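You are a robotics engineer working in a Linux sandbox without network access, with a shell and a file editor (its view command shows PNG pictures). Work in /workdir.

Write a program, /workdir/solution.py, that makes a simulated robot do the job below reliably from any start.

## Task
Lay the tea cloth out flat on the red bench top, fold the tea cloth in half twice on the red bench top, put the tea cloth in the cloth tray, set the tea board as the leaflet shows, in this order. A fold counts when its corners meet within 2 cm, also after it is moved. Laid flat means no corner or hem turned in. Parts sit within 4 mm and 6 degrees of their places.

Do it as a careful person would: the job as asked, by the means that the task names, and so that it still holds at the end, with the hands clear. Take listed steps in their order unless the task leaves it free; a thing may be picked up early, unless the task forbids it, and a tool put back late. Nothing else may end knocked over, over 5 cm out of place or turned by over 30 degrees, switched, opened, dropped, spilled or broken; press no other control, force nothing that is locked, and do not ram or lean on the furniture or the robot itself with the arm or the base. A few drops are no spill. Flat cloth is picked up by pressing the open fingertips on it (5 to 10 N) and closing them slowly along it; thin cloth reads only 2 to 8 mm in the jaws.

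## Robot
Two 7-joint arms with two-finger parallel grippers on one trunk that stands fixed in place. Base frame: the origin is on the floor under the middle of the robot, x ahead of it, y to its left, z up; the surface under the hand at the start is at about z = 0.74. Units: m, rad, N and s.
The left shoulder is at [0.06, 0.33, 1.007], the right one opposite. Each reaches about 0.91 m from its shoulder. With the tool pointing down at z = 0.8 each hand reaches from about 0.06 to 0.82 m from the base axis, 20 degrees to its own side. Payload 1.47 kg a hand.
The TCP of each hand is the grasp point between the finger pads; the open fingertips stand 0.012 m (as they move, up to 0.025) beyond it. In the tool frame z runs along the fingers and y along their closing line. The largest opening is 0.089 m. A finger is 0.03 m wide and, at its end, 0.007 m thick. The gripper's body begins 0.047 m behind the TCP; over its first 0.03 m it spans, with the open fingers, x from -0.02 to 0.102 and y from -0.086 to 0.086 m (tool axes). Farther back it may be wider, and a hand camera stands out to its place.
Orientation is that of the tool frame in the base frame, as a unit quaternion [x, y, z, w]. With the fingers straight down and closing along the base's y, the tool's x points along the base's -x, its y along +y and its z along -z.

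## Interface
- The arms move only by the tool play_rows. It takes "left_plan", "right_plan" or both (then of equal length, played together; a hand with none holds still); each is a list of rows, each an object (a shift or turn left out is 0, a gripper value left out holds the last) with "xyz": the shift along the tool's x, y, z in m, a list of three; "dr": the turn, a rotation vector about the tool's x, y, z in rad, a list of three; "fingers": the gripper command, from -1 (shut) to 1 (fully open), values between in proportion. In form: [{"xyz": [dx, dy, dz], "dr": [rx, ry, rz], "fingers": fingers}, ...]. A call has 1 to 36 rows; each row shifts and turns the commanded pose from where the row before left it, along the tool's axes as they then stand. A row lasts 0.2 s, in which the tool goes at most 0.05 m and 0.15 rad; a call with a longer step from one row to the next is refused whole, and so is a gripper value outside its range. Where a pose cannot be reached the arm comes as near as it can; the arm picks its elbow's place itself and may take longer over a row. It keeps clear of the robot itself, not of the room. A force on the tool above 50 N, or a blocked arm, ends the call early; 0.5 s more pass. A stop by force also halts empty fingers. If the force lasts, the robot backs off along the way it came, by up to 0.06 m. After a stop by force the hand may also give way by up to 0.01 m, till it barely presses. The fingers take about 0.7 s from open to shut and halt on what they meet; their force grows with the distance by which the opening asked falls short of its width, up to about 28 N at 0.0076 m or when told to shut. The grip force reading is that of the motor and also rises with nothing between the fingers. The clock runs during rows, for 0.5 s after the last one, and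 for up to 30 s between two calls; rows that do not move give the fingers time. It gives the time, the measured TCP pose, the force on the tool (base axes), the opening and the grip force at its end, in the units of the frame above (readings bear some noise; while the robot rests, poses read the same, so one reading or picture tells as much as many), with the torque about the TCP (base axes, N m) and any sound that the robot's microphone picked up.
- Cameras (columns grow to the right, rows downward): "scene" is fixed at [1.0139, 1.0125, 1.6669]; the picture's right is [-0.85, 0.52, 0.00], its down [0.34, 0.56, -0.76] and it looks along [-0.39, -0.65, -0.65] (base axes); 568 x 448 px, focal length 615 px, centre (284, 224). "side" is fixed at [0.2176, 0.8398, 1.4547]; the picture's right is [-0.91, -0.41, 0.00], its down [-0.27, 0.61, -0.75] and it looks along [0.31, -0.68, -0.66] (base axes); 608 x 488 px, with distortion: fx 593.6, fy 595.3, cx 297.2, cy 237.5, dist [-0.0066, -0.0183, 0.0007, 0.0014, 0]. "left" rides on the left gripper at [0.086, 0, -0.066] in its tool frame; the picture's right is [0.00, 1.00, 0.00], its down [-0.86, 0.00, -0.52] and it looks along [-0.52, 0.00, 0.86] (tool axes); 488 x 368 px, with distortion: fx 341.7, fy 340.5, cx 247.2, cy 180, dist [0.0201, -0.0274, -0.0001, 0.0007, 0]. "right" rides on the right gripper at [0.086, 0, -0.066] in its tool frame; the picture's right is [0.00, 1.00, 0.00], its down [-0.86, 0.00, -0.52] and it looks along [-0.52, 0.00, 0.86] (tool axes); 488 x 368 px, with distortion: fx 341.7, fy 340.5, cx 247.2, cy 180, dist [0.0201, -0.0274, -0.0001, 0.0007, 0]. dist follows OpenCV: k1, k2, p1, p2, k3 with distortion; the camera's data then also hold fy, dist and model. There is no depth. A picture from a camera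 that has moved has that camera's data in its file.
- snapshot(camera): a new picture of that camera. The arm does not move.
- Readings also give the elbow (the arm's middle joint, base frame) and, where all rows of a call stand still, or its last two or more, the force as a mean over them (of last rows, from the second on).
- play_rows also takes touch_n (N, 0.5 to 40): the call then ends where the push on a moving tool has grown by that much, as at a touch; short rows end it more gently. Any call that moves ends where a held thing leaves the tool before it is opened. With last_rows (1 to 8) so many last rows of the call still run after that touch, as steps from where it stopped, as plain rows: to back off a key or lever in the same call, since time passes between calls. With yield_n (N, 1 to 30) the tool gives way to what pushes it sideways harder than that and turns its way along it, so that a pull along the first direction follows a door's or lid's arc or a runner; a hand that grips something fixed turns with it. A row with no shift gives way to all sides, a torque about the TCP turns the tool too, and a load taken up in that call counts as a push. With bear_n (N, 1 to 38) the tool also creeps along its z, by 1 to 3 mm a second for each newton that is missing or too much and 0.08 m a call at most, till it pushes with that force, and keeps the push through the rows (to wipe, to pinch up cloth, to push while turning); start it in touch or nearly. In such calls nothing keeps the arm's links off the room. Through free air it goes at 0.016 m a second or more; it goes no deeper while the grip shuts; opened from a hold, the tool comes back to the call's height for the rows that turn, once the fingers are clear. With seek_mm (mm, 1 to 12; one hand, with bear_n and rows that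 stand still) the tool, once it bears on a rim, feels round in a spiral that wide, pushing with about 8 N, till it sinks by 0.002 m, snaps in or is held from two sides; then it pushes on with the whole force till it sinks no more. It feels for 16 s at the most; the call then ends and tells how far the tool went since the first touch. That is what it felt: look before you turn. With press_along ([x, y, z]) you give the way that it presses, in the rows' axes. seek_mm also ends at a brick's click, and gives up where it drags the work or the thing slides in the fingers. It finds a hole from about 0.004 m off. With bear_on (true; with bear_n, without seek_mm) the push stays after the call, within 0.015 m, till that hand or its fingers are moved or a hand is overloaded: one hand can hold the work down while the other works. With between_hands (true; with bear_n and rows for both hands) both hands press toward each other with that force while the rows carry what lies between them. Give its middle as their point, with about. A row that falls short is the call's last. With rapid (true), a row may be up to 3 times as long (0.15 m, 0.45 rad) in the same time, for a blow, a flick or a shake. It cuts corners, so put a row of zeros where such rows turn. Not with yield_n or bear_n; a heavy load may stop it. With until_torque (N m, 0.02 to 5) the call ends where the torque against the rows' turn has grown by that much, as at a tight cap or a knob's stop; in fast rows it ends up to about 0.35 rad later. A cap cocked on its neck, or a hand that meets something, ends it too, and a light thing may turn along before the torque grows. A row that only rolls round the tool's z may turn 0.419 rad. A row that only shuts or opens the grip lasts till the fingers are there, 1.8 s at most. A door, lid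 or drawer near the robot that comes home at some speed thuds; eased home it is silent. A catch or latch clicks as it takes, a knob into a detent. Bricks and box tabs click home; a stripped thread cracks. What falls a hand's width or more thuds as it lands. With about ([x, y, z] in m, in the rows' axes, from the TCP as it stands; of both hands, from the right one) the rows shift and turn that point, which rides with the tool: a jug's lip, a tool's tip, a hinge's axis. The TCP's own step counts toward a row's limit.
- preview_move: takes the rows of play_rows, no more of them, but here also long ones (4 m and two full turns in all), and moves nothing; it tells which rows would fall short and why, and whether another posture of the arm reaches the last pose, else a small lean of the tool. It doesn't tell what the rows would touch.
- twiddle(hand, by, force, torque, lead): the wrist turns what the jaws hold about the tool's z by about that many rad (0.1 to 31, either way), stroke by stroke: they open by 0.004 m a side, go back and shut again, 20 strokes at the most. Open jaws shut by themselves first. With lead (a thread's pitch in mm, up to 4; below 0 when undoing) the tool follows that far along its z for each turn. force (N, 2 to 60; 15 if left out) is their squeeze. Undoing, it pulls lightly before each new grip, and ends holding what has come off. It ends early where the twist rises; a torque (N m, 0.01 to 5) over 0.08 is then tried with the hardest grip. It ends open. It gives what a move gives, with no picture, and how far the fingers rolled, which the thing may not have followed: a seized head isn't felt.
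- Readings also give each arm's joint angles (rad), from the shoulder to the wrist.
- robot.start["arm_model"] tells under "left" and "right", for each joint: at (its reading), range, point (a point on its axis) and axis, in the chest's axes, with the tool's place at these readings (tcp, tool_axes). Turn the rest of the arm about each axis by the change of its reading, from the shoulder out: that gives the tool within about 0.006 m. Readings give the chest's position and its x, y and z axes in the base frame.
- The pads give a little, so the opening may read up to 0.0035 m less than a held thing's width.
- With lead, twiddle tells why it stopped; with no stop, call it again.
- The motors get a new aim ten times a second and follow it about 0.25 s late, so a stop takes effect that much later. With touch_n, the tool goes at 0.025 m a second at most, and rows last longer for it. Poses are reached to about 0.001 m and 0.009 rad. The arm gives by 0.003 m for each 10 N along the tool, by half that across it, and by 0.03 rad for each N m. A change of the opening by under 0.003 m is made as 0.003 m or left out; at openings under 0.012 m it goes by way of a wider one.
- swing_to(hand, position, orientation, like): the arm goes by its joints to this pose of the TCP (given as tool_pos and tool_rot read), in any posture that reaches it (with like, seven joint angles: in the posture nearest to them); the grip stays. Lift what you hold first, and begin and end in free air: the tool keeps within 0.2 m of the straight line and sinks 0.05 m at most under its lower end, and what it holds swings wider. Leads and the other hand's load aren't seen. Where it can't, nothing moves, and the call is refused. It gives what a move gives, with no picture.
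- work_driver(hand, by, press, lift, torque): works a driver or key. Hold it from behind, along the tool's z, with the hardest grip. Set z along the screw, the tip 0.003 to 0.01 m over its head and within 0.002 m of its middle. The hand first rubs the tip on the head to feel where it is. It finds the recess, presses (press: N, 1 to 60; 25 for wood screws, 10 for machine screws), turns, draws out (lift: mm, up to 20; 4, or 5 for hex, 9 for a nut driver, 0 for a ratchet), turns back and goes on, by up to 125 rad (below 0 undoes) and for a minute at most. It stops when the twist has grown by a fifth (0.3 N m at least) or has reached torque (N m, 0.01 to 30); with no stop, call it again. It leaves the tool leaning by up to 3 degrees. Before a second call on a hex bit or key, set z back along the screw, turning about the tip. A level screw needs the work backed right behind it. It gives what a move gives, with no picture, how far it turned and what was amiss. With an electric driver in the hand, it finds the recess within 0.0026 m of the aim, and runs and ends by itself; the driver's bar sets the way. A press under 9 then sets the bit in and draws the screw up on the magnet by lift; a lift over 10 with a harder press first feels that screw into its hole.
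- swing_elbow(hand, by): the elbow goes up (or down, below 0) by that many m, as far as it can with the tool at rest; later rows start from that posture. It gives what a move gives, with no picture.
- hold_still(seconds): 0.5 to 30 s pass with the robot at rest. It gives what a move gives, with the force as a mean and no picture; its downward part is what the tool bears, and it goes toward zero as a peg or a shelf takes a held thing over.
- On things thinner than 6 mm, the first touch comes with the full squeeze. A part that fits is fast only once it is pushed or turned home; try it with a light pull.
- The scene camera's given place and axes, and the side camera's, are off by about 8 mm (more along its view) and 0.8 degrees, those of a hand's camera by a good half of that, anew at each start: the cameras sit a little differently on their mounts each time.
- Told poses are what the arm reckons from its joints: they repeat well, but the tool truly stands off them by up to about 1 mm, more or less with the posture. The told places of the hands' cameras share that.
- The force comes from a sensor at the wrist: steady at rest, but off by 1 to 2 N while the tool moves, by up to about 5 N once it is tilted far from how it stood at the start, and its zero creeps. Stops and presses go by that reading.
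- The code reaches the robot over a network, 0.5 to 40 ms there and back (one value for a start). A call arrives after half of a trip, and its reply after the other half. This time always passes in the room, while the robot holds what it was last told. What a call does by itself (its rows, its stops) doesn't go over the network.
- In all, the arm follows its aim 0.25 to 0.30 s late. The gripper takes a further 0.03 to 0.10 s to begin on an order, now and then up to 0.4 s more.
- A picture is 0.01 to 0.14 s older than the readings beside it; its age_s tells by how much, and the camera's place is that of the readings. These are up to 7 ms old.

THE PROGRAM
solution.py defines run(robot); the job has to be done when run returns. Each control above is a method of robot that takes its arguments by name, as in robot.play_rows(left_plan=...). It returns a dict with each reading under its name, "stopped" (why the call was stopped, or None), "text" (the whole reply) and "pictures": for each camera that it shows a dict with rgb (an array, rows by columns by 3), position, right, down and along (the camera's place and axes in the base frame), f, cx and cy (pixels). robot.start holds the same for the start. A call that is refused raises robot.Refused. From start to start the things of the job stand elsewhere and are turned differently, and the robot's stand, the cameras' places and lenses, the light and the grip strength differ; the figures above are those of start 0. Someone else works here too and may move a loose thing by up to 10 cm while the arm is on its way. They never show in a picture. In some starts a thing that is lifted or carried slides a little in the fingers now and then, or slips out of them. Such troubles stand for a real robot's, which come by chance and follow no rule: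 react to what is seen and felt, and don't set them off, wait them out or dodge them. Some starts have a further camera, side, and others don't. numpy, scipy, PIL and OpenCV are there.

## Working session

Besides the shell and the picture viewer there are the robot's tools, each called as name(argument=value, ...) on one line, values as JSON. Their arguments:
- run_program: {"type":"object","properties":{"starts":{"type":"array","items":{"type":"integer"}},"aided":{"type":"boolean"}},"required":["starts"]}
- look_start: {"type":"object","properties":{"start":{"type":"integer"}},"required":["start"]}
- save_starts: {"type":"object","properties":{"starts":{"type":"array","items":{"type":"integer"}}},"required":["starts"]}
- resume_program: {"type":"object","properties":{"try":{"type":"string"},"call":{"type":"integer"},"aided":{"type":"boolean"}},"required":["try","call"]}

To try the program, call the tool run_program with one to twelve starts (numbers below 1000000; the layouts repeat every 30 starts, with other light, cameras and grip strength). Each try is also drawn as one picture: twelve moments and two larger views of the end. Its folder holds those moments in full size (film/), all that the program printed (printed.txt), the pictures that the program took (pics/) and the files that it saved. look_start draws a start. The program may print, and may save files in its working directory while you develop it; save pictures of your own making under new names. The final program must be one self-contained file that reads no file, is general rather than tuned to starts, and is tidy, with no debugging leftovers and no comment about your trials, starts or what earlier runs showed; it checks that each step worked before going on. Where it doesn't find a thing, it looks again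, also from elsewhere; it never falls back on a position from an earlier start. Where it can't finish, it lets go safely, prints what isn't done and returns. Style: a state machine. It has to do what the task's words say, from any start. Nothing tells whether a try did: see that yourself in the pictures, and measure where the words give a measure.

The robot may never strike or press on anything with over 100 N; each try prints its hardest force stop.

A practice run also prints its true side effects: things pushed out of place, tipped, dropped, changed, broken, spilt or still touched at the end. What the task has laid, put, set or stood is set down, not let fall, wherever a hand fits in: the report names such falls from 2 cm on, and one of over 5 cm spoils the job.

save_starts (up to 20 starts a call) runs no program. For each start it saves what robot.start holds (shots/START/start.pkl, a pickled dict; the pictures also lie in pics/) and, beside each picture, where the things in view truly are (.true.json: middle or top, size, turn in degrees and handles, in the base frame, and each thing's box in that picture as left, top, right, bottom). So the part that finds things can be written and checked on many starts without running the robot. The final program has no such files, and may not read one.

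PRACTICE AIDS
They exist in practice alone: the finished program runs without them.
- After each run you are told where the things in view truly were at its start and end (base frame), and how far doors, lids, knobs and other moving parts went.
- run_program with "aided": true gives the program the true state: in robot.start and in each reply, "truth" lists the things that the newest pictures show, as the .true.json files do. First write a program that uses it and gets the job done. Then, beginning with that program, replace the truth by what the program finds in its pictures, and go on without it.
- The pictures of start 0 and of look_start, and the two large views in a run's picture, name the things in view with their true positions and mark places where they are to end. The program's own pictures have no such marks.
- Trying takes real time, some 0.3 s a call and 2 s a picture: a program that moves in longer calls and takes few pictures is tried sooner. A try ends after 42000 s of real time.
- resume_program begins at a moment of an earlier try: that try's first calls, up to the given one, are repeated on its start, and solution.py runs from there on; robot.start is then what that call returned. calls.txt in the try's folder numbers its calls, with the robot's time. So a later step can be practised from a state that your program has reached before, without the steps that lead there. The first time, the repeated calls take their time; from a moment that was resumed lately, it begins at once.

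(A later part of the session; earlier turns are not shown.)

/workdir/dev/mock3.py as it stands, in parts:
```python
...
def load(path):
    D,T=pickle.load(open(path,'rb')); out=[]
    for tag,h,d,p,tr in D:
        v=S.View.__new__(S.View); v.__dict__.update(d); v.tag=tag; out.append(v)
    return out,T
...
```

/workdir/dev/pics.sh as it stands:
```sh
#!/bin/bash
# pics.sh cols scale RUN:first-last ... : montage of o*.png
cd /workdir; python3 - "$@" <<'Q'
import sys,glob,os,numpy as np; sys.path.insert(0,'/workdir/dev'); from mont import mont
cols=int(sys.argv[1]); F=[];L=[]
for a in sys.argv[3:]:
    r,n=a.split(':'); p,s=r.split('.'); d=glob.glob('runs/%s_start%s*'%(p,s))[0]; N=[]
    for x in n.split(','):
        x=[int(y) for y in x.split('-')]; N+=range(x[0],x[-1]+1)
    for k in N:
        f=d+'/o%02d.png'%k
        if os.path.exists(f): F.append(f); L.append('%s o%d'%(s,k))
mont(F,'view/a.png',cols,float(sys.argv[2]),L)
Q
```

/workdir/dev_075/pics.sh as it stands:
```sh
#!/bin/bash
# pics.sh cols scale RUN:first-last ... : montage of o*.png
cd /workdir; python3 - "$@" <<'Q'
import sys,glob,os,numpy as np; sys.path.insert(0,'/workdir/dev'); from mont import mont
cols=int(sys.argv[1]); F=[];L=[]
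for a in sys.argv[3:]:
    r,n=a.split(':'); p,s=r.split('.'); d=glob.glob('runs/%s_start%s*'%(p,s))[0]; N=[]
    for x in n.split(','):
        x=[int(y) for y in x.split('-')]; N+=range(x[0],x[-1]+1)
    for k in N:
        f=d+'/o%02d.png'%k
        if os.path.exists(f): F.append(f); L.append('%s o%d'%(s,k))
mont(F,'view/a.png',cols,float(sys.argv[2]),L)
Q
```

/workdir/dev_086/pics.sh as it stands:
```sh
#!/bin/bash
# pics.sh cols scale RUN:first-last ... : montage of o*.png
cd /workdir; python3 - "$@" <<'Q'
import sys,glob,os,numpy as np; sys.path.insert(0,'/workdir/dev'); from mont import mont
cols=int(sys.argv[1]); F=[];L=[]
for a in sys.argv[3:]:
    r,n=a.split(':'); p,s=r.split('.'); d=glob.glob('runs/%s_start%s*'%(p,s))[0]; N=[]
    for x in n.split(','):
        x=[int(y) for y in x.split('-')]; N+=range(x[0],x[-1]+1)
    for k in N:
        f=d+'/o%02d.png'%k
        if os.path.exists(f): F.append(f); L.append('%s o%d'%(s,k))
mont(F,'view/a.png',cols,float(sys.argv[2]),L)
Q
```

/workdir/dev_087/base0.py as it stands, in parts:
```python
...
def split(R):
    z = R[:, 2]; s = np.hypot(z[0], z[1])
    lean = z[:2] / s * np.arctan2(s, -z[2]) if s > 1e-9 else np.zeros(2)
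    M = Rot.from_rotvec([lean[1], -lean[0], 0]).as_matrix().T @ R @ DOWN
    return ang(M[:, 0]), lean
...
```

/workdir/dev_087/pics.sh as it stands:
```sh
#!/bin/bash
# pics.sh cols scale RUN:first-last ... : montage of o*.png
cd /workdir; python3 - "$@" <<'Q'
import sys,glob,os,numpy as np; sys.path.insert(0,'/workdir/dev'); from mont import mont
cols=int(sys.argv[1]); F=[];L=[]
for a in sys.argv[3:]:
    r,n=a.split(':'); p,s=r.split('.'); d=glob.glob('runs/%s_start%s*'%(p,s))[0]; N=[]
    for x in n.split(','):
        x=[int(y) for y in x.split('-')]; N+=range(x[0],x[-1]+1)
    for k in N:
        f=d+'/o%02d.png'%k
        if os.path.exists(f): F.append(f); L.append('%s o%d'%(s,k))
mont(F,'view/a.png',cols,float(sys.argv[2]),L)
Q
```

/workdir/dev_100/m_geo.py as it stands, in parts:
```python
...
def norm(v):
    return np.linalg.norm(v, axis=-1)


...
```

View /workdir/view/a.png

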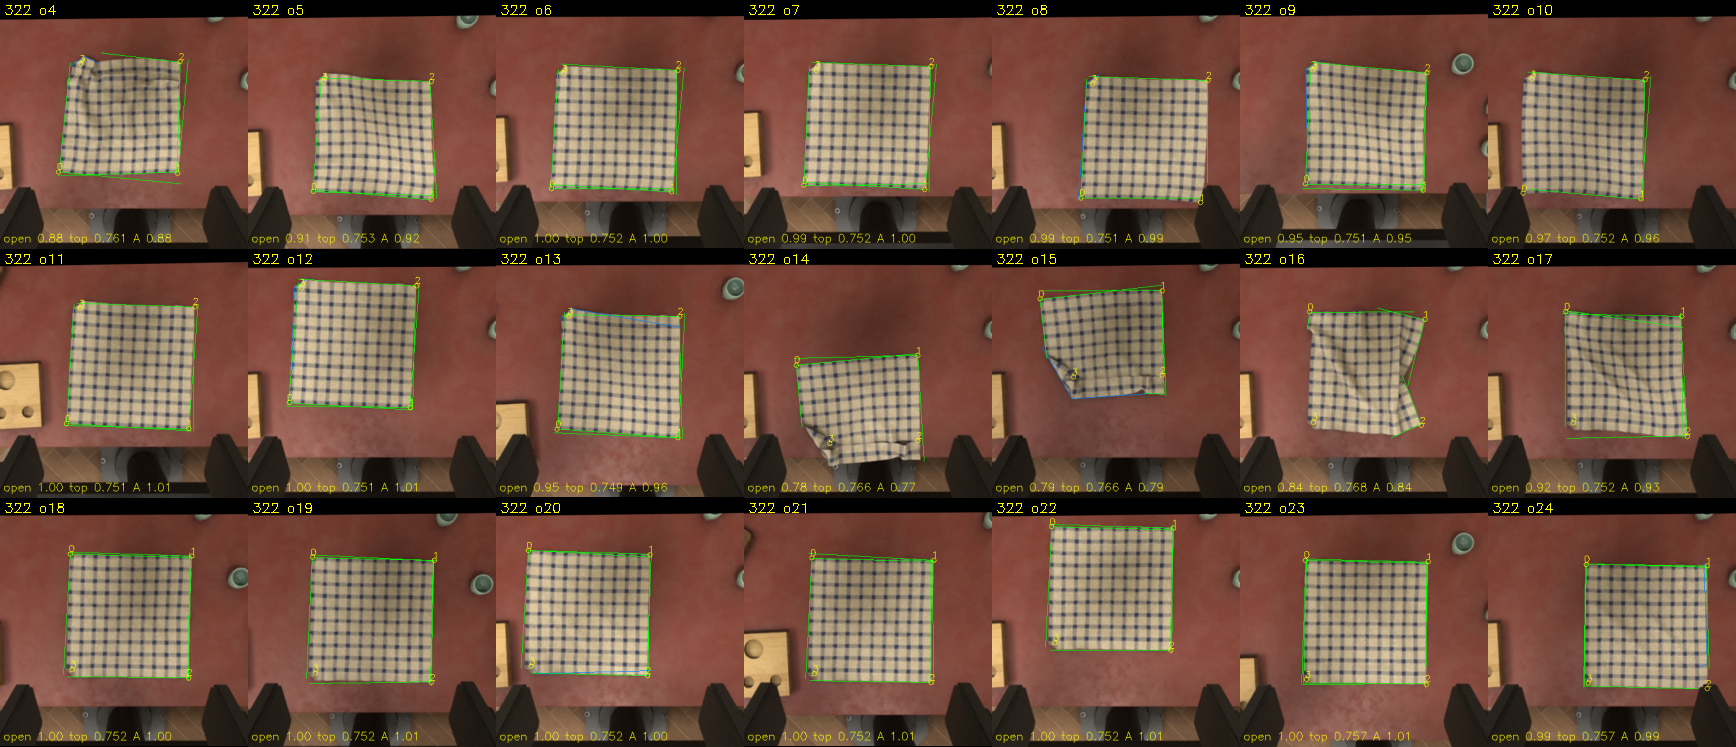

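```bash
cd /workdir; cat > dev/cz.py <<'Q'
import sys,pickle,glob,numpy as np
for a in sys.argv[1:]:
    r,n=a.split(':'); p,s=r.split('.'); d=glob.glob('/workdir/runs/%s_start%s*'%(p,s))[0]; x=[int(y) for y in n.split('-')]; out=[]
    for k in range(x[0],x[-1]+1):
        try: t=pickle.load(open(d+'/sight%02d.pkl'%k,'rb'))[2][0]
        except Exception: continue
        C=np.array(t['own_corners']); up=np.cross(C[1]-C[0],C[2]-C[1])[2]>0
        out.append('o%d%s z%s d%s'%(k,'+' if up else '-',','.join(str(int(round(z))) for z in (C[:,2]-.74)*1000),','.join(str(int(v)) for v in np.linalg.norm(C[:2]-C[2:],axis=1)*1000)))
    print(s,' | '.join(out))
Q
python3 dev/cz.py 100.322:4-26 100.301:5-31 100.325:20-37 100.324:4-23; dev/pics.sh 7 0.62 100.301:5-18 100.324:4-14,20-22
```

```text
322 o4+ z4,1,1,1 d396,352 | o5+ z4,1,1,1 d389,386 | o6+ z5,1,1,1 d419,387 | o7+ z4,1,1,1 d419,389 | o8+ z4,1,1,1 d418,387 | o9+ z5,1,1,1 d397,394 | o10+ z5,1,1,1 d403,391 | o11+ z5,1,1,1 d419,391 | o12+ z5,1,1,1 d418,391 | o13+ z5,1,1,1 d402,394 | o14- z1,1,3,15 d347,300 | o15- z1,1,3,15 d348,299 | o16- z1,1,1,12 d385,366 | o17- z6,1,1,12 d420,369 | o18- z1,1,1,12 d414,399 | o19- z1,1,1,12 d417,397 | o20- z1,1,1,12 d418,394 | o21- z1,1,1,12 d416,399 | o22- z1,1,1,12 d415,399 | o23- z1,1,1,17 d418,409 | o24- z1,1,1,17 d420,404 | o25- z1,1,1,16 d420,383 | o26+ z5,3,1,1 d360,305
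301 o5+ z5,1,1,4 d357,298 | o6+ z6,1,1,1 d410,330 | o7+ z6,1,1,1 d386,370 | o8+ z5,1,1,2 d398,340 | o9+ z5,1,1,1 d403,351 | o10+ z6,3,1,1 d396,344 | o11+ z5,4,1,1 d390,355 | o12+ z5,4,1,1 d402,356 | o13+ z4,4,1,1 d393,299 | o14+ z4,9,1,1 d396,359 | o15- z1,5,3,21 d348,321 | o16- z1,5,3,10 d342,328 | o17- z1,3,2,12 d365,342 | o18- z1,3,2,12 d364,340 | o19- z1,3,2,12 d363,339 | o20- z1,10,4,12 d354,343 | o21- z1,10,4,11 d351,347 | o22- z1,3,2,13 d376,333 | o23- z1,3,2,14 d375,335 | o24+ z3,6,1,2 d352,323 | o25+ z3,7,1,6 d360,340 | o26+ z3,4,1,7 d352,352 | o27+ z3,7,1,7 d351,356 | o28+ z3,8,1,3 d357,339 | o29+ z3,6,1,3 d361,334 | o30+ z3,6,1,3 d356,336 | o31+ z3,6,1,3 d357,335
325 o20+ z4,1,5,1 d372,346 | o21+ z8,1,1,1 d418,378 | o22+ z11,1,1,1 d403,397 | o23+ z6,1,1,1 d415,396 | o24+ z7,1,1,1 d412,393 | o25+ z7,3,1,1 d415,368 | o26+ z-73,-43,1,27 d350,106 | o27+ z-26,1,1,15 d381,175 | o28+ z5,1,1,7 d404,164 | o29+ z5,1,1,8 d412,204 | o30+ z7,1,1,8 d411,212 | o31+ z8,1,1,8 d416,211 | o32+ z8,1,1,7 d417,211 | o33+ z7,2,1,31 d401,394 | o34+ z4,1,1,31 d416,394 | o35+ z4,1,1,31 d413,395 | o36+ z4,1,1,33 d413,323 | o37+ z4,1,1,31 d412,393
324 o4+ z1,1,1,1 d364,298 | o5+ z4,1,1,1 d394,313 | o6+ z3,1,1,1 d393,348 | o7+ z3,1,1,1 d403,338 | o8+ z2,2,1,1 d393,344 | o9+ z2,2,1,2 d400,337 | o10+ z2,1,1,1 d405,341 | o11+ z3,4,1,1 d393,334 | o12+ z2,7,1,1 d394,348 | o13+ z2,6,1,1 d401,343 | o14+ z23,23,1,5 d271,100 | o15+ z24,1,1,2 d284,100 | o16+ z1,1,1,2 d348,91 | o17+ z1,1,1,2 d370,64 | o18+ z1,1,1,11 d366,191 | o19+ z1,1,1,11 d361,209 | o20+ z2,1,1,1 d400,383 | o21+ z2,1,1,1 d416,403 | o22+ z1,1,1,1 d415,408 | o23+ z1,1,1,1 d416,409
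```

View /workdir/view/a.png

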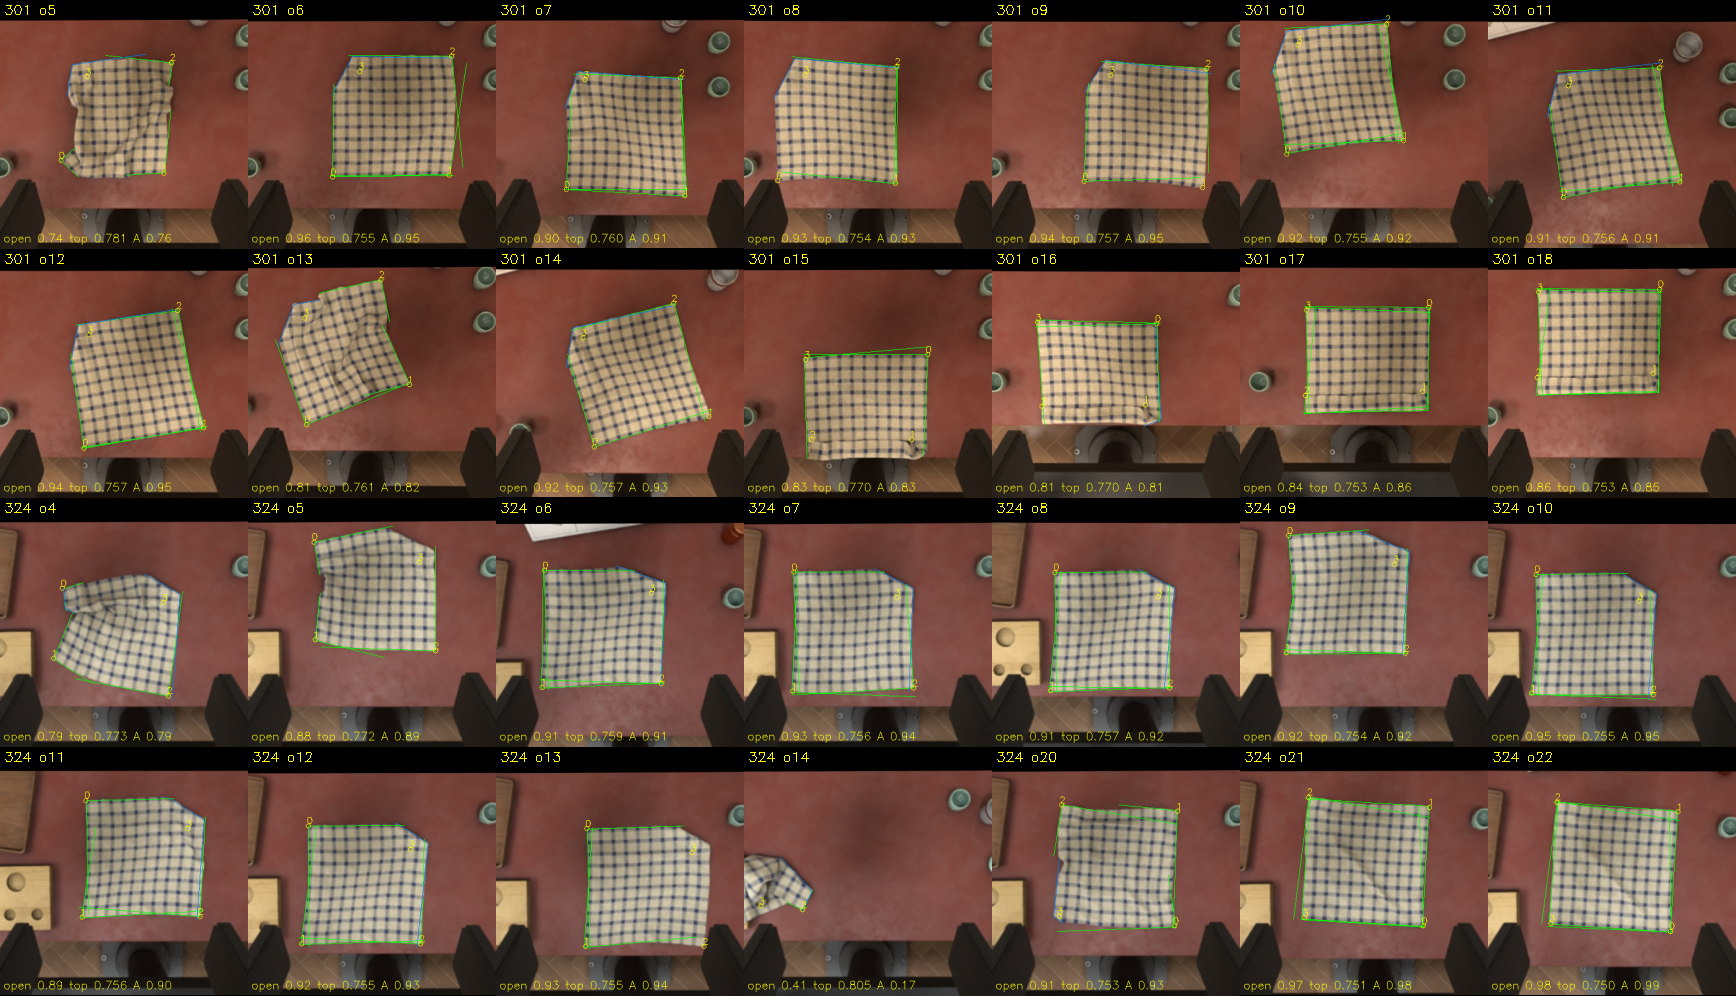

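```bash
cd /workdir; for s in 324 325 326 305 301; do echo == $s; grep -A7 '^> sweep' runs/100_start$s/log.txt | grep -v -E '^--|hem cost' | cut -c1-150 | grep -E 'sweep|pulled|swept|TROUB|sides' ; done | head -70; sed -n '/^4[12][0-9] /p' runs/100_start324/calls.txt | head -5; head -c 600 runs/100_start324/calls.txt
```

```text
== 324
> sweep call 279 t 527.4 wall 859
   pulled .018 | l [.573 .217 .742] w0.0 | r [ .327 -.023  .743] w0.0 
   pulled .039 | l [.308 .252 .742] w0.0 | r [.509 .002 .743] w0.0 
   swept | l [.309 .251 .742] w0.0 | r [ .553 -.054  .745] w0.0 
  o11 sides [287 283 270 275] area .897 cuts [ 2  3 21  7] dent 24 true (0.89 array([255 283 285 215]) array([393 334]))
> sweep call 345 t 670.9 wall 1114
   pulled .028 | l [.573 .128 .742] w0.0 | r [ .332 -.105  .743] w0.0 
   swept | l [.574 .128 .742] w0.0 | r [ .286 -.149  .745] w0.0 
   pulled .033 | l [.302 .133 .742] w0.0 | r [ .506 -.107  .743] w0.0 
   swept | l [.304 .132 .742] w0.0 | r [ .555 -.167  .744] w0.0 
TROUBLE a move was stopped: stopped in row 5 (right hand): the force on the tool passed its limit at 73 N (the readings are from after the stop); the 
  o14 sides [129 144 121  89] area .165 cuts [ 4 20 20 -7] dent 13 true (0.41 array([170 120 188 101]) array([272 100]))
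== 325
> sweep call 611 t 1200.7 wall 2438
   pulled .028 | l [.609 .182 .742] w0.0 | r [ .351 -.028  .742] w0.0 
   swept | l [.608 .179 .742] w0.0 | r [ .305 -.066  .745] w0.0 
   pulled .008 | l [.364 .174 .74 ] w0.0 | r [ .545 -.059  .74 ] w0.0 
   swept | l [.31  .243 .743] w0.0 | r [ .545 -.059  .74 ] w0.0 
  o26 sides [173 267 161 193] area .271 cuts [26  6 23 20] dent 31 true (0.36 array([206 259 153 180]) array([351 107]))
> sweep call 729 t 1463.9 wall 2733
   pulled .007 | l [.343 .014 .742] w0.0 | r [ .65  -.108  .741] w0.0 
   swept | l [.283 .039 .743] w0.0 | r [ .652 -.108  .741] w0.0 
   pulled .051 | l [ .504 -.031  .743] w0.0 | r [ .418 -.239  .742] w0.0 
   swept | l [.565 .128 .743] w0.0 | r [ .418 -.24   .742] w0.0 
  o33 sides [286 288 287 289] area .955 cuts [ 6  7  4 14] dent 9 true (0.95 array([269 290 290 279]) array([402 394]))
== 326
> sweep call 824 t 1629.6 wall 3627
   pulled .018 | l [.601 .075 .742] w0.0 | r [ .387 -.184  .742] w0.0 
   swept | l [.601 .075 .742] w0.0 | r [ .351 -.227  .744] w0.0 
   pulled .041 | l [.328 .061 .742] w0.0 | r [ .559 -.157  .741] w0.0 
   swept | l [.33  .059 .742] w0.0 | r [ .614 -.208  .742] w0.0 
  o35 sides [225 258 275 250] area .705 cuts [ 4 18 21 10] dent 31 true (0.7 array([243 260 248 204]) array([396 262]))
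== 305
> sweep call 509 t 1017.8 wall 1595
   pulled .022 | l [.571 .116 .741] w0.0 | r [ .329 -.122  .742] w0.0 
   swept | l [.572 .116 .741] w0.0 | r [ .289 -.161  .745] w0.0 
   pulled .029 | l [.311 .103 .741] w0.0 | r [ .508 -.111  .742] w0.0 
   swept | l [.316 .099 .742] w0.0 | r [ .556 -.162  .742] w0.0 
  o20 sides [172 302 167 326] area .515 cuts [36 20 68 16] dent 58 true (0.53 array([222 236 150 145]) array([362  94]))
== 301
> sweep call 385 t 692.9 wall 981
   pulled .019 | l [.358 .059 .742] w0.0 | r [ .596 -.199  .742] w0.0 
   pulled .056 | l [ .582 -.015  .741] w0.0 | r [ .325 -.187  .741] w0.0 
   swept | l [.643 .025 .742] w0.0 | r [ .329 -.185  .741] w0.0 
  o10 sides [287 286 286 269] area .922 cuts [ 2  2  6 15] dent 21 true (0.92 array([266 285 284 220]) array([396 344]))
> sweep call 450 t 842.0 wall 1228
   pulled .020 | l [.317 .085 .742] w0.0 | r [ .587 -.101  .741] w0.0 
   swept | l [.317 .085 .742] w0.0 | r [ .647 -.142  .741] w0.0 
   pulled .032 | l [.561 .063 .741] w0.0 | r [ .355 -.188  .741] w0.0 
   swept | l [.603 .115 .742] w0.0 | r [ .359 -.186  .741] w0.0 
  o13 sides [281 267 266 263] area .820 cuts [ 8  1  6 25] dent 26 true (0.81 array([258 267 262 206]) array([394 300]))
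> sweep call 603 t 1174.4 wall 1835
   pulled .041 | l [.526 .146 .741] w0.0 | r [ .347 -.059  .742] w0.0 
   swept | l [.528 .146 .741] w0.0 | r [ .288 -.126  .743] w0.0 
   pulled .028 | l [.329 .15  .742] w0.0 | r [ .5   -.062  .741] w0.0 
   swept | l [.33  .15  .741] w0.0 | r [ .555 -.13   .742] w0.0 
  o20 sides [292 249 293 253] area .853 cuts [8 5 1 3] dent 2 true (0.84 array([291 209 275 200]) array([354 344]))
> sweep call 643 t 1259.7 wall 1996
   pulled .060 | l [.519 .01  .741] w0.0 | r [ .332 -.167  .742] w0.0 
   swept | l [.584 .072 .742] w0.0 | r [ .331 -.167  .742] w0.0 
   pulled .037 | l [.373 .018 .742] w0.0 | r [ .537 -.194  .741] w0.0 
   swept | l [.319 .088 .744] w0.0 | r [ .538 -.194  .741] w0.0 
  o22 sides [290 249 294 250] area .847 cuts [6 6 0 4] dent 5 true (0.84 array([295 208 274 220]) array([376 334]))
> sweep call 844 t 1694.2 wall 2716
   pulled .047 | l [.485 .088 .742] w0.0 | r [ .689 -.087  .741] w0.0 
   swept | l [.417 .148 .744] w0.0 | r [ .691 -.089  .741] w0.0 
   pulled .035 | l [.627 .12  .742] w0.0 | r [ .484 -.117  .744] w0.0 
   swept | l [.672 .195 .742] w0.0 | r [ .485 -.116  .741] w0.0 
410 810.2 s hold_still
411 813.1 s play_rows
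412 814.1 s hold_still
413 816.9 s play_rows
414 821.9 s play_rows
1 3.5 s swing_to
2 7.3 s swing_to
3 8.8 s play_rows
4 9.8 s hold_still
5 9.8 s snapshot
6 10.9 s hold_still
7 10.9 s snapshot
8 12.0 s play_rows
9 13.0 s hold_still
10 13.0 s snapshot
11 14.0 s hold_still
12 14.1 s snapshot
13 16.2 s play_rows
14 17.2 s hold_still
15 17.2 s snapshot
16 18.2 s hold_still
17 18.2 s snapshot
18 20.6 s play_rows
19 21.6 s hold_still
20 21.6 s snapshot
21 22.6 s hold_still
22 22.6 s snapshot
23 24.8 s play_rows
24 25.8 s hold_still
25 25.8 s snapshot
26 26.8 s hold_still
27 26.8 s snapshot
28 28.3 s play_rows
29 29.4 s hold_still
30 29.4 s snapshot
31 30.4 s hold_s
```

```bash
cd /workdir; for s in 323 324 325 326 311 319 327 328; do echo == $s; grep -B1 -A16 '^> fold' runs/100_start$s/log.txt | grep -E 'sides|max2d|chord|side \||held \||ridge|TROUB' | head -14 | sed 's/array//g' | cut -c1-150; done; python3 dev/cz.py 100.323:1-10;  dev/pics.sh 6 0.72 100.323:4-10 100.325:7-11 100.326:7-11 100.324:24-27
```

```text
== 323
  o6 sides [293 295 294 294] area 1.004 cuts [2 5 3 6] dent 2 true (1.0 ([295 295 296 296]) ([420 416]))
   held | l [.464 .101 .748] w0.0025 | r [ .485 -.167  .747] w0.0025 
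  o7 sides [148 298 149 296] area .511 cuts [1 5 9 2] dent 15 true (0.52 ([  7 292   5 295]) ([297 290]))
   ridge | l [ .45  -.112  .766] w0.0021 
raised max2d 298 max3d 299 [[-8 148 7] [6 -145 2] [9 -150 1] [-6 146 1]] top .828
   side | r [ .425 -.164  .762] w0.0021 
  o9 sides [147 269 147 279] area .465 cuts [ 1 20 12  1] dent 19 true (0.46 ([  7 270  11 274]) ([276 268]))
chord .066 depth .022 length .279
held max2d 49 max3d 49 [[-9 11 7] [29 -20 3] [-13 0 13] [-7 10 1]] top .777
  o10 sides [151 148 150 143] area .255 cuts [4 3 1 8] dent 4 true (0.27 ([ 6 50 48 14]) ([13 48]))
== 324
  o23 sides [290 293 295 291] area .993 cuts [7 7 6 4] dent 4 true (0.98 ([291 291 293 294]) ([417 410]))
   held | l [.534 .183 .747] w0.0022 | r [ .515 -.086  .749] w0.0022 
  o24 sides [299 150 290 149] area .510 cuts [5 8 2 5] dent 9 true (0.5 ([291   2 294   4]) ([295 290]))
   ridge | l [ .448 -.004  .765] w0.0019 
raised max2d 295 max3d 295 [[6 -147 3] [8 -146 1] [-6 148 1] [-8 145 1]] top .827
   side | r [ .422 -.056  .762] w0.003 
  o26 sides [276 151 291 147] area .481 cuts [11  0  2  5] dent 25 true (0.48 ([257  28 279   4]) ([261 275]))
chord .075 depth .010 length .266
held max2d 47 max3d 47 [[1 15 7] [10 -31 9] [-5 11 1] [-7 7 1]] top .797
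  o27 sides [148 151 147 146] area .255 cuts [8 4 4 3] dent 1 true (0.26 ([12 32 29  4]) ([ 9 26]))
== 325
   held | l [.461 .067 .747] w0.0024 | r [ .507 -.197  .747] w0.0024 
  o8 sides [149 301 149 293] area .514 cuts [2 7 9 1] dent 14 true (0.51 ([  9 292   5 293]) ([295 290]))
   ridge | l [ .45  -.054  .765] w0.0024 
raised max2d 297 max3d 298 [[-8 148 9] [4 -145 3] [8 -149 1] [-5 146 1]] top .829
   side | r [ .425 -.108  .761] w0.0021 
raised max2d 296 max3d 296 [[-13 147 9] [9 -144 4] [14 -148 1] [-10 145 1]] top .827
   side | r [ .424 -.097  .762] w0.0 
raised max2d 294 max3d 294 [[-16 146 9] [11 -143 3] [17 -147 1] [-13 144 1]] top .827
   side | r [ .425 -.089  .758] w0.0 
TROUBLE the short side was not taken whole [ .446 -.037  .813] [ .424 -.177  .774] call 367
== 326
  o7 sides [297 292 291 294] area 1.000 cuts [4 5 5 3] dent 3 true (0.99 ([295 289 292 295]) ([416 411]))
   held | l [ .477 -.003  .746] w0.0025 | r [ .491 -.274  .747] w0.0025 
  o8 sides [148 300 150 288] area .508 cuts [4 3 9 3] dent 10 true (0.5 ([  7 291   6 296]) ([297 290]))
   ridge | l [ .451 -.154  .765] w0.0025 
raised max2d 298 max3d 298 [[-11 147 7] [7 -144 4] [8 -150 2] [-6 147 1]] top .828
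   side | r [ .427 -.207  .762] w0.0012 
raised max2d 297 max3d 297 [[-14 146 7] [11 -144 4] [13 -150 1] [-9 146 1]] top .827
   side | r [ .425 -.197  .761] w0.0003 
raised max2d 295 max3d 295 [[-17 145 7] [13 -142 3] [16 -148 1] [-12 145 1]] top .826
   side | r [ .426 -.189  .757] w0.0015 
TROUBLE the short side was not taken whole [ .448 -.137  .814] [ .428 -.277  .774] call 351
  o12 sides [183 181 143 179] area .305 cuts [18  6  5 20] dent 28 true (0.29 ([ 45 128  28  75]) ([117  83]))
== 311
  o11 sides [297 296 288 289] area .995 cuts [4 5 6 5] dent 3 true (0.99 ([296 293 291 292]) ([419 410]))
   held | l [.537 .034 .745] w0.0025 | r [ .546 -.237  .747] w0.0025 
  o12 sides [148 300 150 290] area .508 cuts [2 4 9 3] dent 13 true (0.52 ([  5 293  11 295]) ([297 291]))
   ridge | l [ .47  -.116  .765] w0.0025 
raised max2d 297 max3d 297 [[-10 148 6] [7 -145 10] [9 -148 1] [-7 146 1]] top .828
   side | r [ .445 -.17   .761] w0.0029 
  o14 sides [147 278 148 275] area .466 cuts [2 8 9 2] dent 22 true (0.47 ([  6 276  10 283]) ([284 274]))
chord .063 depth .032 length .289
held max2d 10 max3d 19 [[1 3 4] [-1 2 4] [-4 -6 17] [4 0 1]] top .783
  o15 sides [155 147 144 151] area .260 cuts [ 6  2  1 12] dent 1 true (0.27 ([ 4  8  9 14]) ([13 11]))
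== 319
  o17 sides [294 296 290 290] area .991 cuts [4 6 5 7] dent 2 true (0.99 ([297 297 292 281]) ([419 407]))
   held | l [.511 .056 .746] w0.0023 | r [ .512 -.217  .747] w0.0023 
  o18 sides [147 301 150 293] area .509 cuts [3 3 7 7] dent 10 true (0.5 ([298   4 297   7]) ([300 295]))
   ridge | l [ .465 -.145  .765] w0.0023 
raised max2d 300 max3d 300 [[-16 149 2] [-13 147 1] [12 -150 1] [17 -146 5]] top .828
   side | r [ .44  -.198  .762] w0.0023 
  o20 sides [148 281 146 288] area .475 cuts [ 3 20  0  5] dent 29 true (0.47 ([279   2 284  11]) ([286 277]))
chord .065 depth .039 length .297
held max2d 17 max3d 25 [[-3 5 3] [-1 2 1] [-3 -10 23] [7 4 23]] top .805
  o21 sides [149 152 145 150] area .259 cuts [8 2 2 4] dent 1 true (0.27 ([14  5 17 14]) ([17 16]))
      max2d 14 max3d 17 [[-2 3 3] [0 -1 1] [-3 -7 17] [4 5 15]] top .77
== 327
  o12 sides [296 294 294 294] area 1.009 cuts [5 6 4 5] dent 2 true (0.99 ([295 294 296 296]) ([420 415]))
   held | l [.43  .163 .748] w0.0026 | r [ .429 -.11   .747] w0.0026 
  o13 sides [149 299 148 295] area .512 cuts [5 3 6 6] dent 13 true (0.51 ([297   3 296   3]) ([298 295]))
   ridge | l [ .435 -.081  .766] w0.0026 
raised max2d 299 max3d 299 [[-10 150 1] [-11 147 3] [9 -149 2] [11 -148 1]] top .829
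   side | r [ .41  -.133  .762] w0.0026 
  o15 sides [146 260 149 276] area .459 cuts [ 6 13 25  4] dent 11 true (0.46 ([264   4 254   7]) ([257 261]))
chord .070 depth .010 length .267
held max2d 13 max3d 21 [[1 5 1] [1 3 3] [0 -1 20] [-1 -8 17]] top .77
  o16 sides [147 148 146 146] area .252 cuts [4 3 5 2] dent 1 true (0.27 ([14  3  4  9]) ([ 6 11]))
      max2d 13 max3d 14 [[2 4 1] [2 2 3] [-1 1 5] [-2 -8 7]] top .756
== 328
  o7 sides [295 295 294 294] area 1.006 cuts [3 5 6 6] dent 2 true (1.0 ([296 292 295 294]) ([420 412]))
   held | l [.475 .137 .747] w0.0024 | r [ .477 -.137  .747] w0.0024 
  o8 sides [148 299 151 290] area .509 cuts [3 5 9 2] dent 14 true (0.51 ([  9 293   4 298]) ([296 295]))
   ridge | l [ .449 -.057  .765] w0.0024 
raised max2d 297 max3d 297 [[-9 147 9] [8 -146 3] [7 -149 1] [-6 148 1]] top .828
   side | r [ .425 -.111  .762] w0.0024 
  o10 sides [147 267 147 270] area .461 cuts [ 4 20 18  1] dent 15 true (0.46 ([  8 270   9 278]) ([276 272]))
chord .068 depth .027 length .282
held max2d 9 max3d 12 [[0 1 6] [1 2 7] [-3 -5 8] [3 2 1]] top .77
  o11 sides [150 148 148 143] area .253 cuts [9 4 0 6] dent 2 true (0.26 ([ 4  1  8 11]) ([8 4]))
323 o1+ z6,1,5,1 d154,156 | o2+ z7,1,4,3 d162,174 | o3+ z6,1,1,5 d286,212 | o4+ z5,1,1,3 d398,387 | o5+ z4,1,1,2 d416,410 | o6+ z4,1,1,3 d419,415 | o7+ z7,2,1,1 d297,290 | o9+ z7,23,15,1 d276,267 | o10- z7,4,5,1 d13,48
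```

View /workdir/view/a.png

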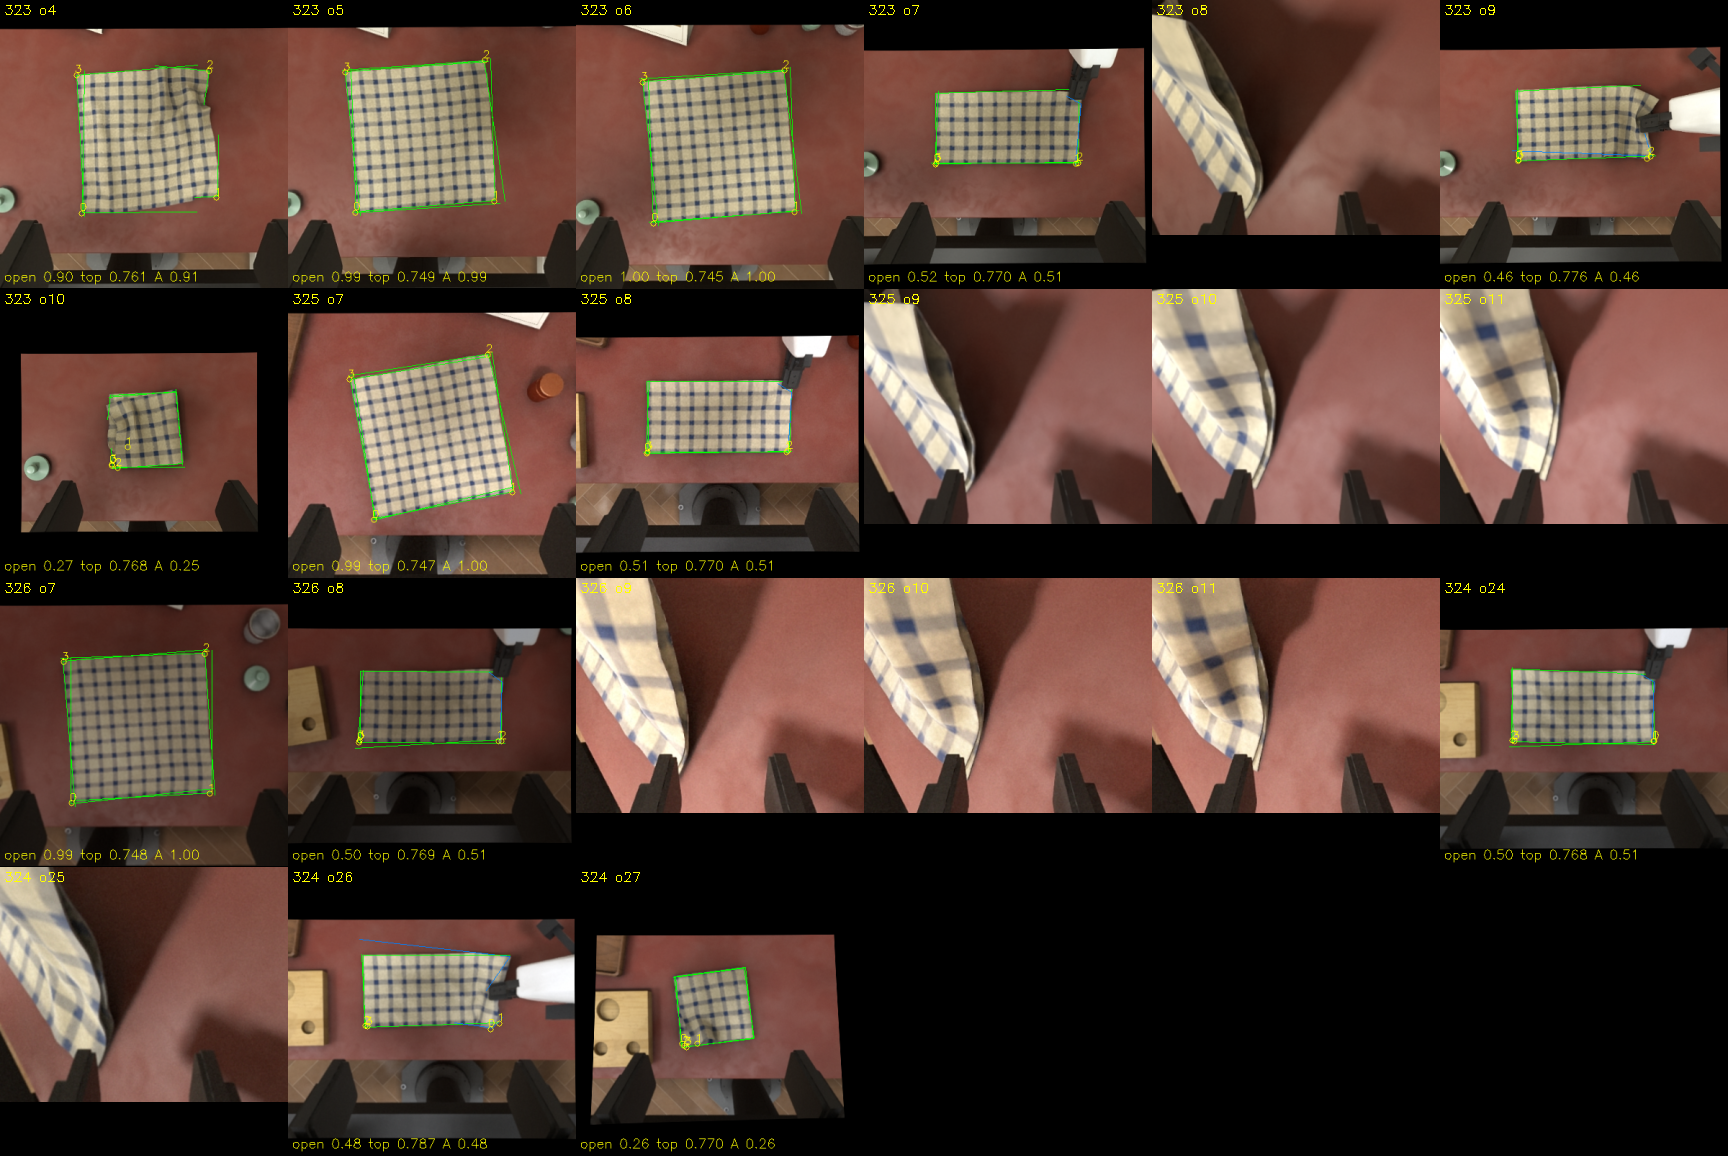

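```bash
cd /workdir; ls runs/100_start325/pics | grep -n right | tail -42 | head -30 | tr '\n' ' '; cat runs/100_start325/pics/$(ls runs/100_start325/pics | grep right | grep json | tail -1) | head -c 700; grep -n -A12 '^> fold' runs/100_start325/log.txt | cut -c1-140
```

```text
19:020_right.json 20:020_right.png 23:026_right.json 24:026_right.png 27:031_right.json 28:031_right.png 31:037_right.json 32:037_right.png 33:041_right.json 34:041_right.png 35:044_right.json 36:044_right.png 49:075_right.json 50:075_right.png 51:095_right.json 52:095_right.png 53:114_right.json 54:114_right.png 55:133_right.json 56:133_right.png 63:187_right.json 64:187_right.png 67:193_right.json 68:193_right.png 71:198_right.json 72:198_right.png 75:203_right.json 76:203_right.png 79:209_right.json 80:209_right.png {"position": [0.4992, -0.2115, 0.8754], "right": [0.525, -0.5911, -0.6123], "down": [-0.7251, -0.6873, 0.0418], "along": [-0.4456, 0.4221, -0.7895], "f": 341.7, "cx": 247.2, "cy": 180.0, "fy": 340.5, "dist": [0.0201, -0.0274, -0.0001, 0.0007, 0], "model": "radial", "age_s": 0.048}95:> fold call 324 t 576.1 wall 865
96-   held | l [.461 .067 .747] w0.0024 | r [ .507 -.197  .747] w0.0024 
97-  o8 sides [149 301 149 293] area .514 cuts [2 7 9 1] dent 14 true (0.51 array([  9 292   5 293]) array([295 290]))
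98-loose [[ .341 -.14 ]
99- [ .337  .158]] off [[-.427  2.053]
100- [-3.596  5.988]]
101-   ridge | l [ .45  -.054  .765] w0.0024 
102-raised max2d 297 max3d 298 [[-8 148 9] [4 -145 3] [8 -149 1] [-5 146 1]] top .829
103-   side | r [ .425 -.108  .761] w0.0021 
104-raised max2d 296 max3d 296 [[-13 147 9] [9 -144 4] [14 -148 1] [-10 145 1]] top .827
105-   side | r [ .424 -.097  .762] w0.0 
106-raised max2d 294 max3d 294 [[-16 146 9] [11 -143 3] [17 -147 1] [-13 144 1]] top .827
107-   side | r [ .425 -.089  .758] w0.0 
```

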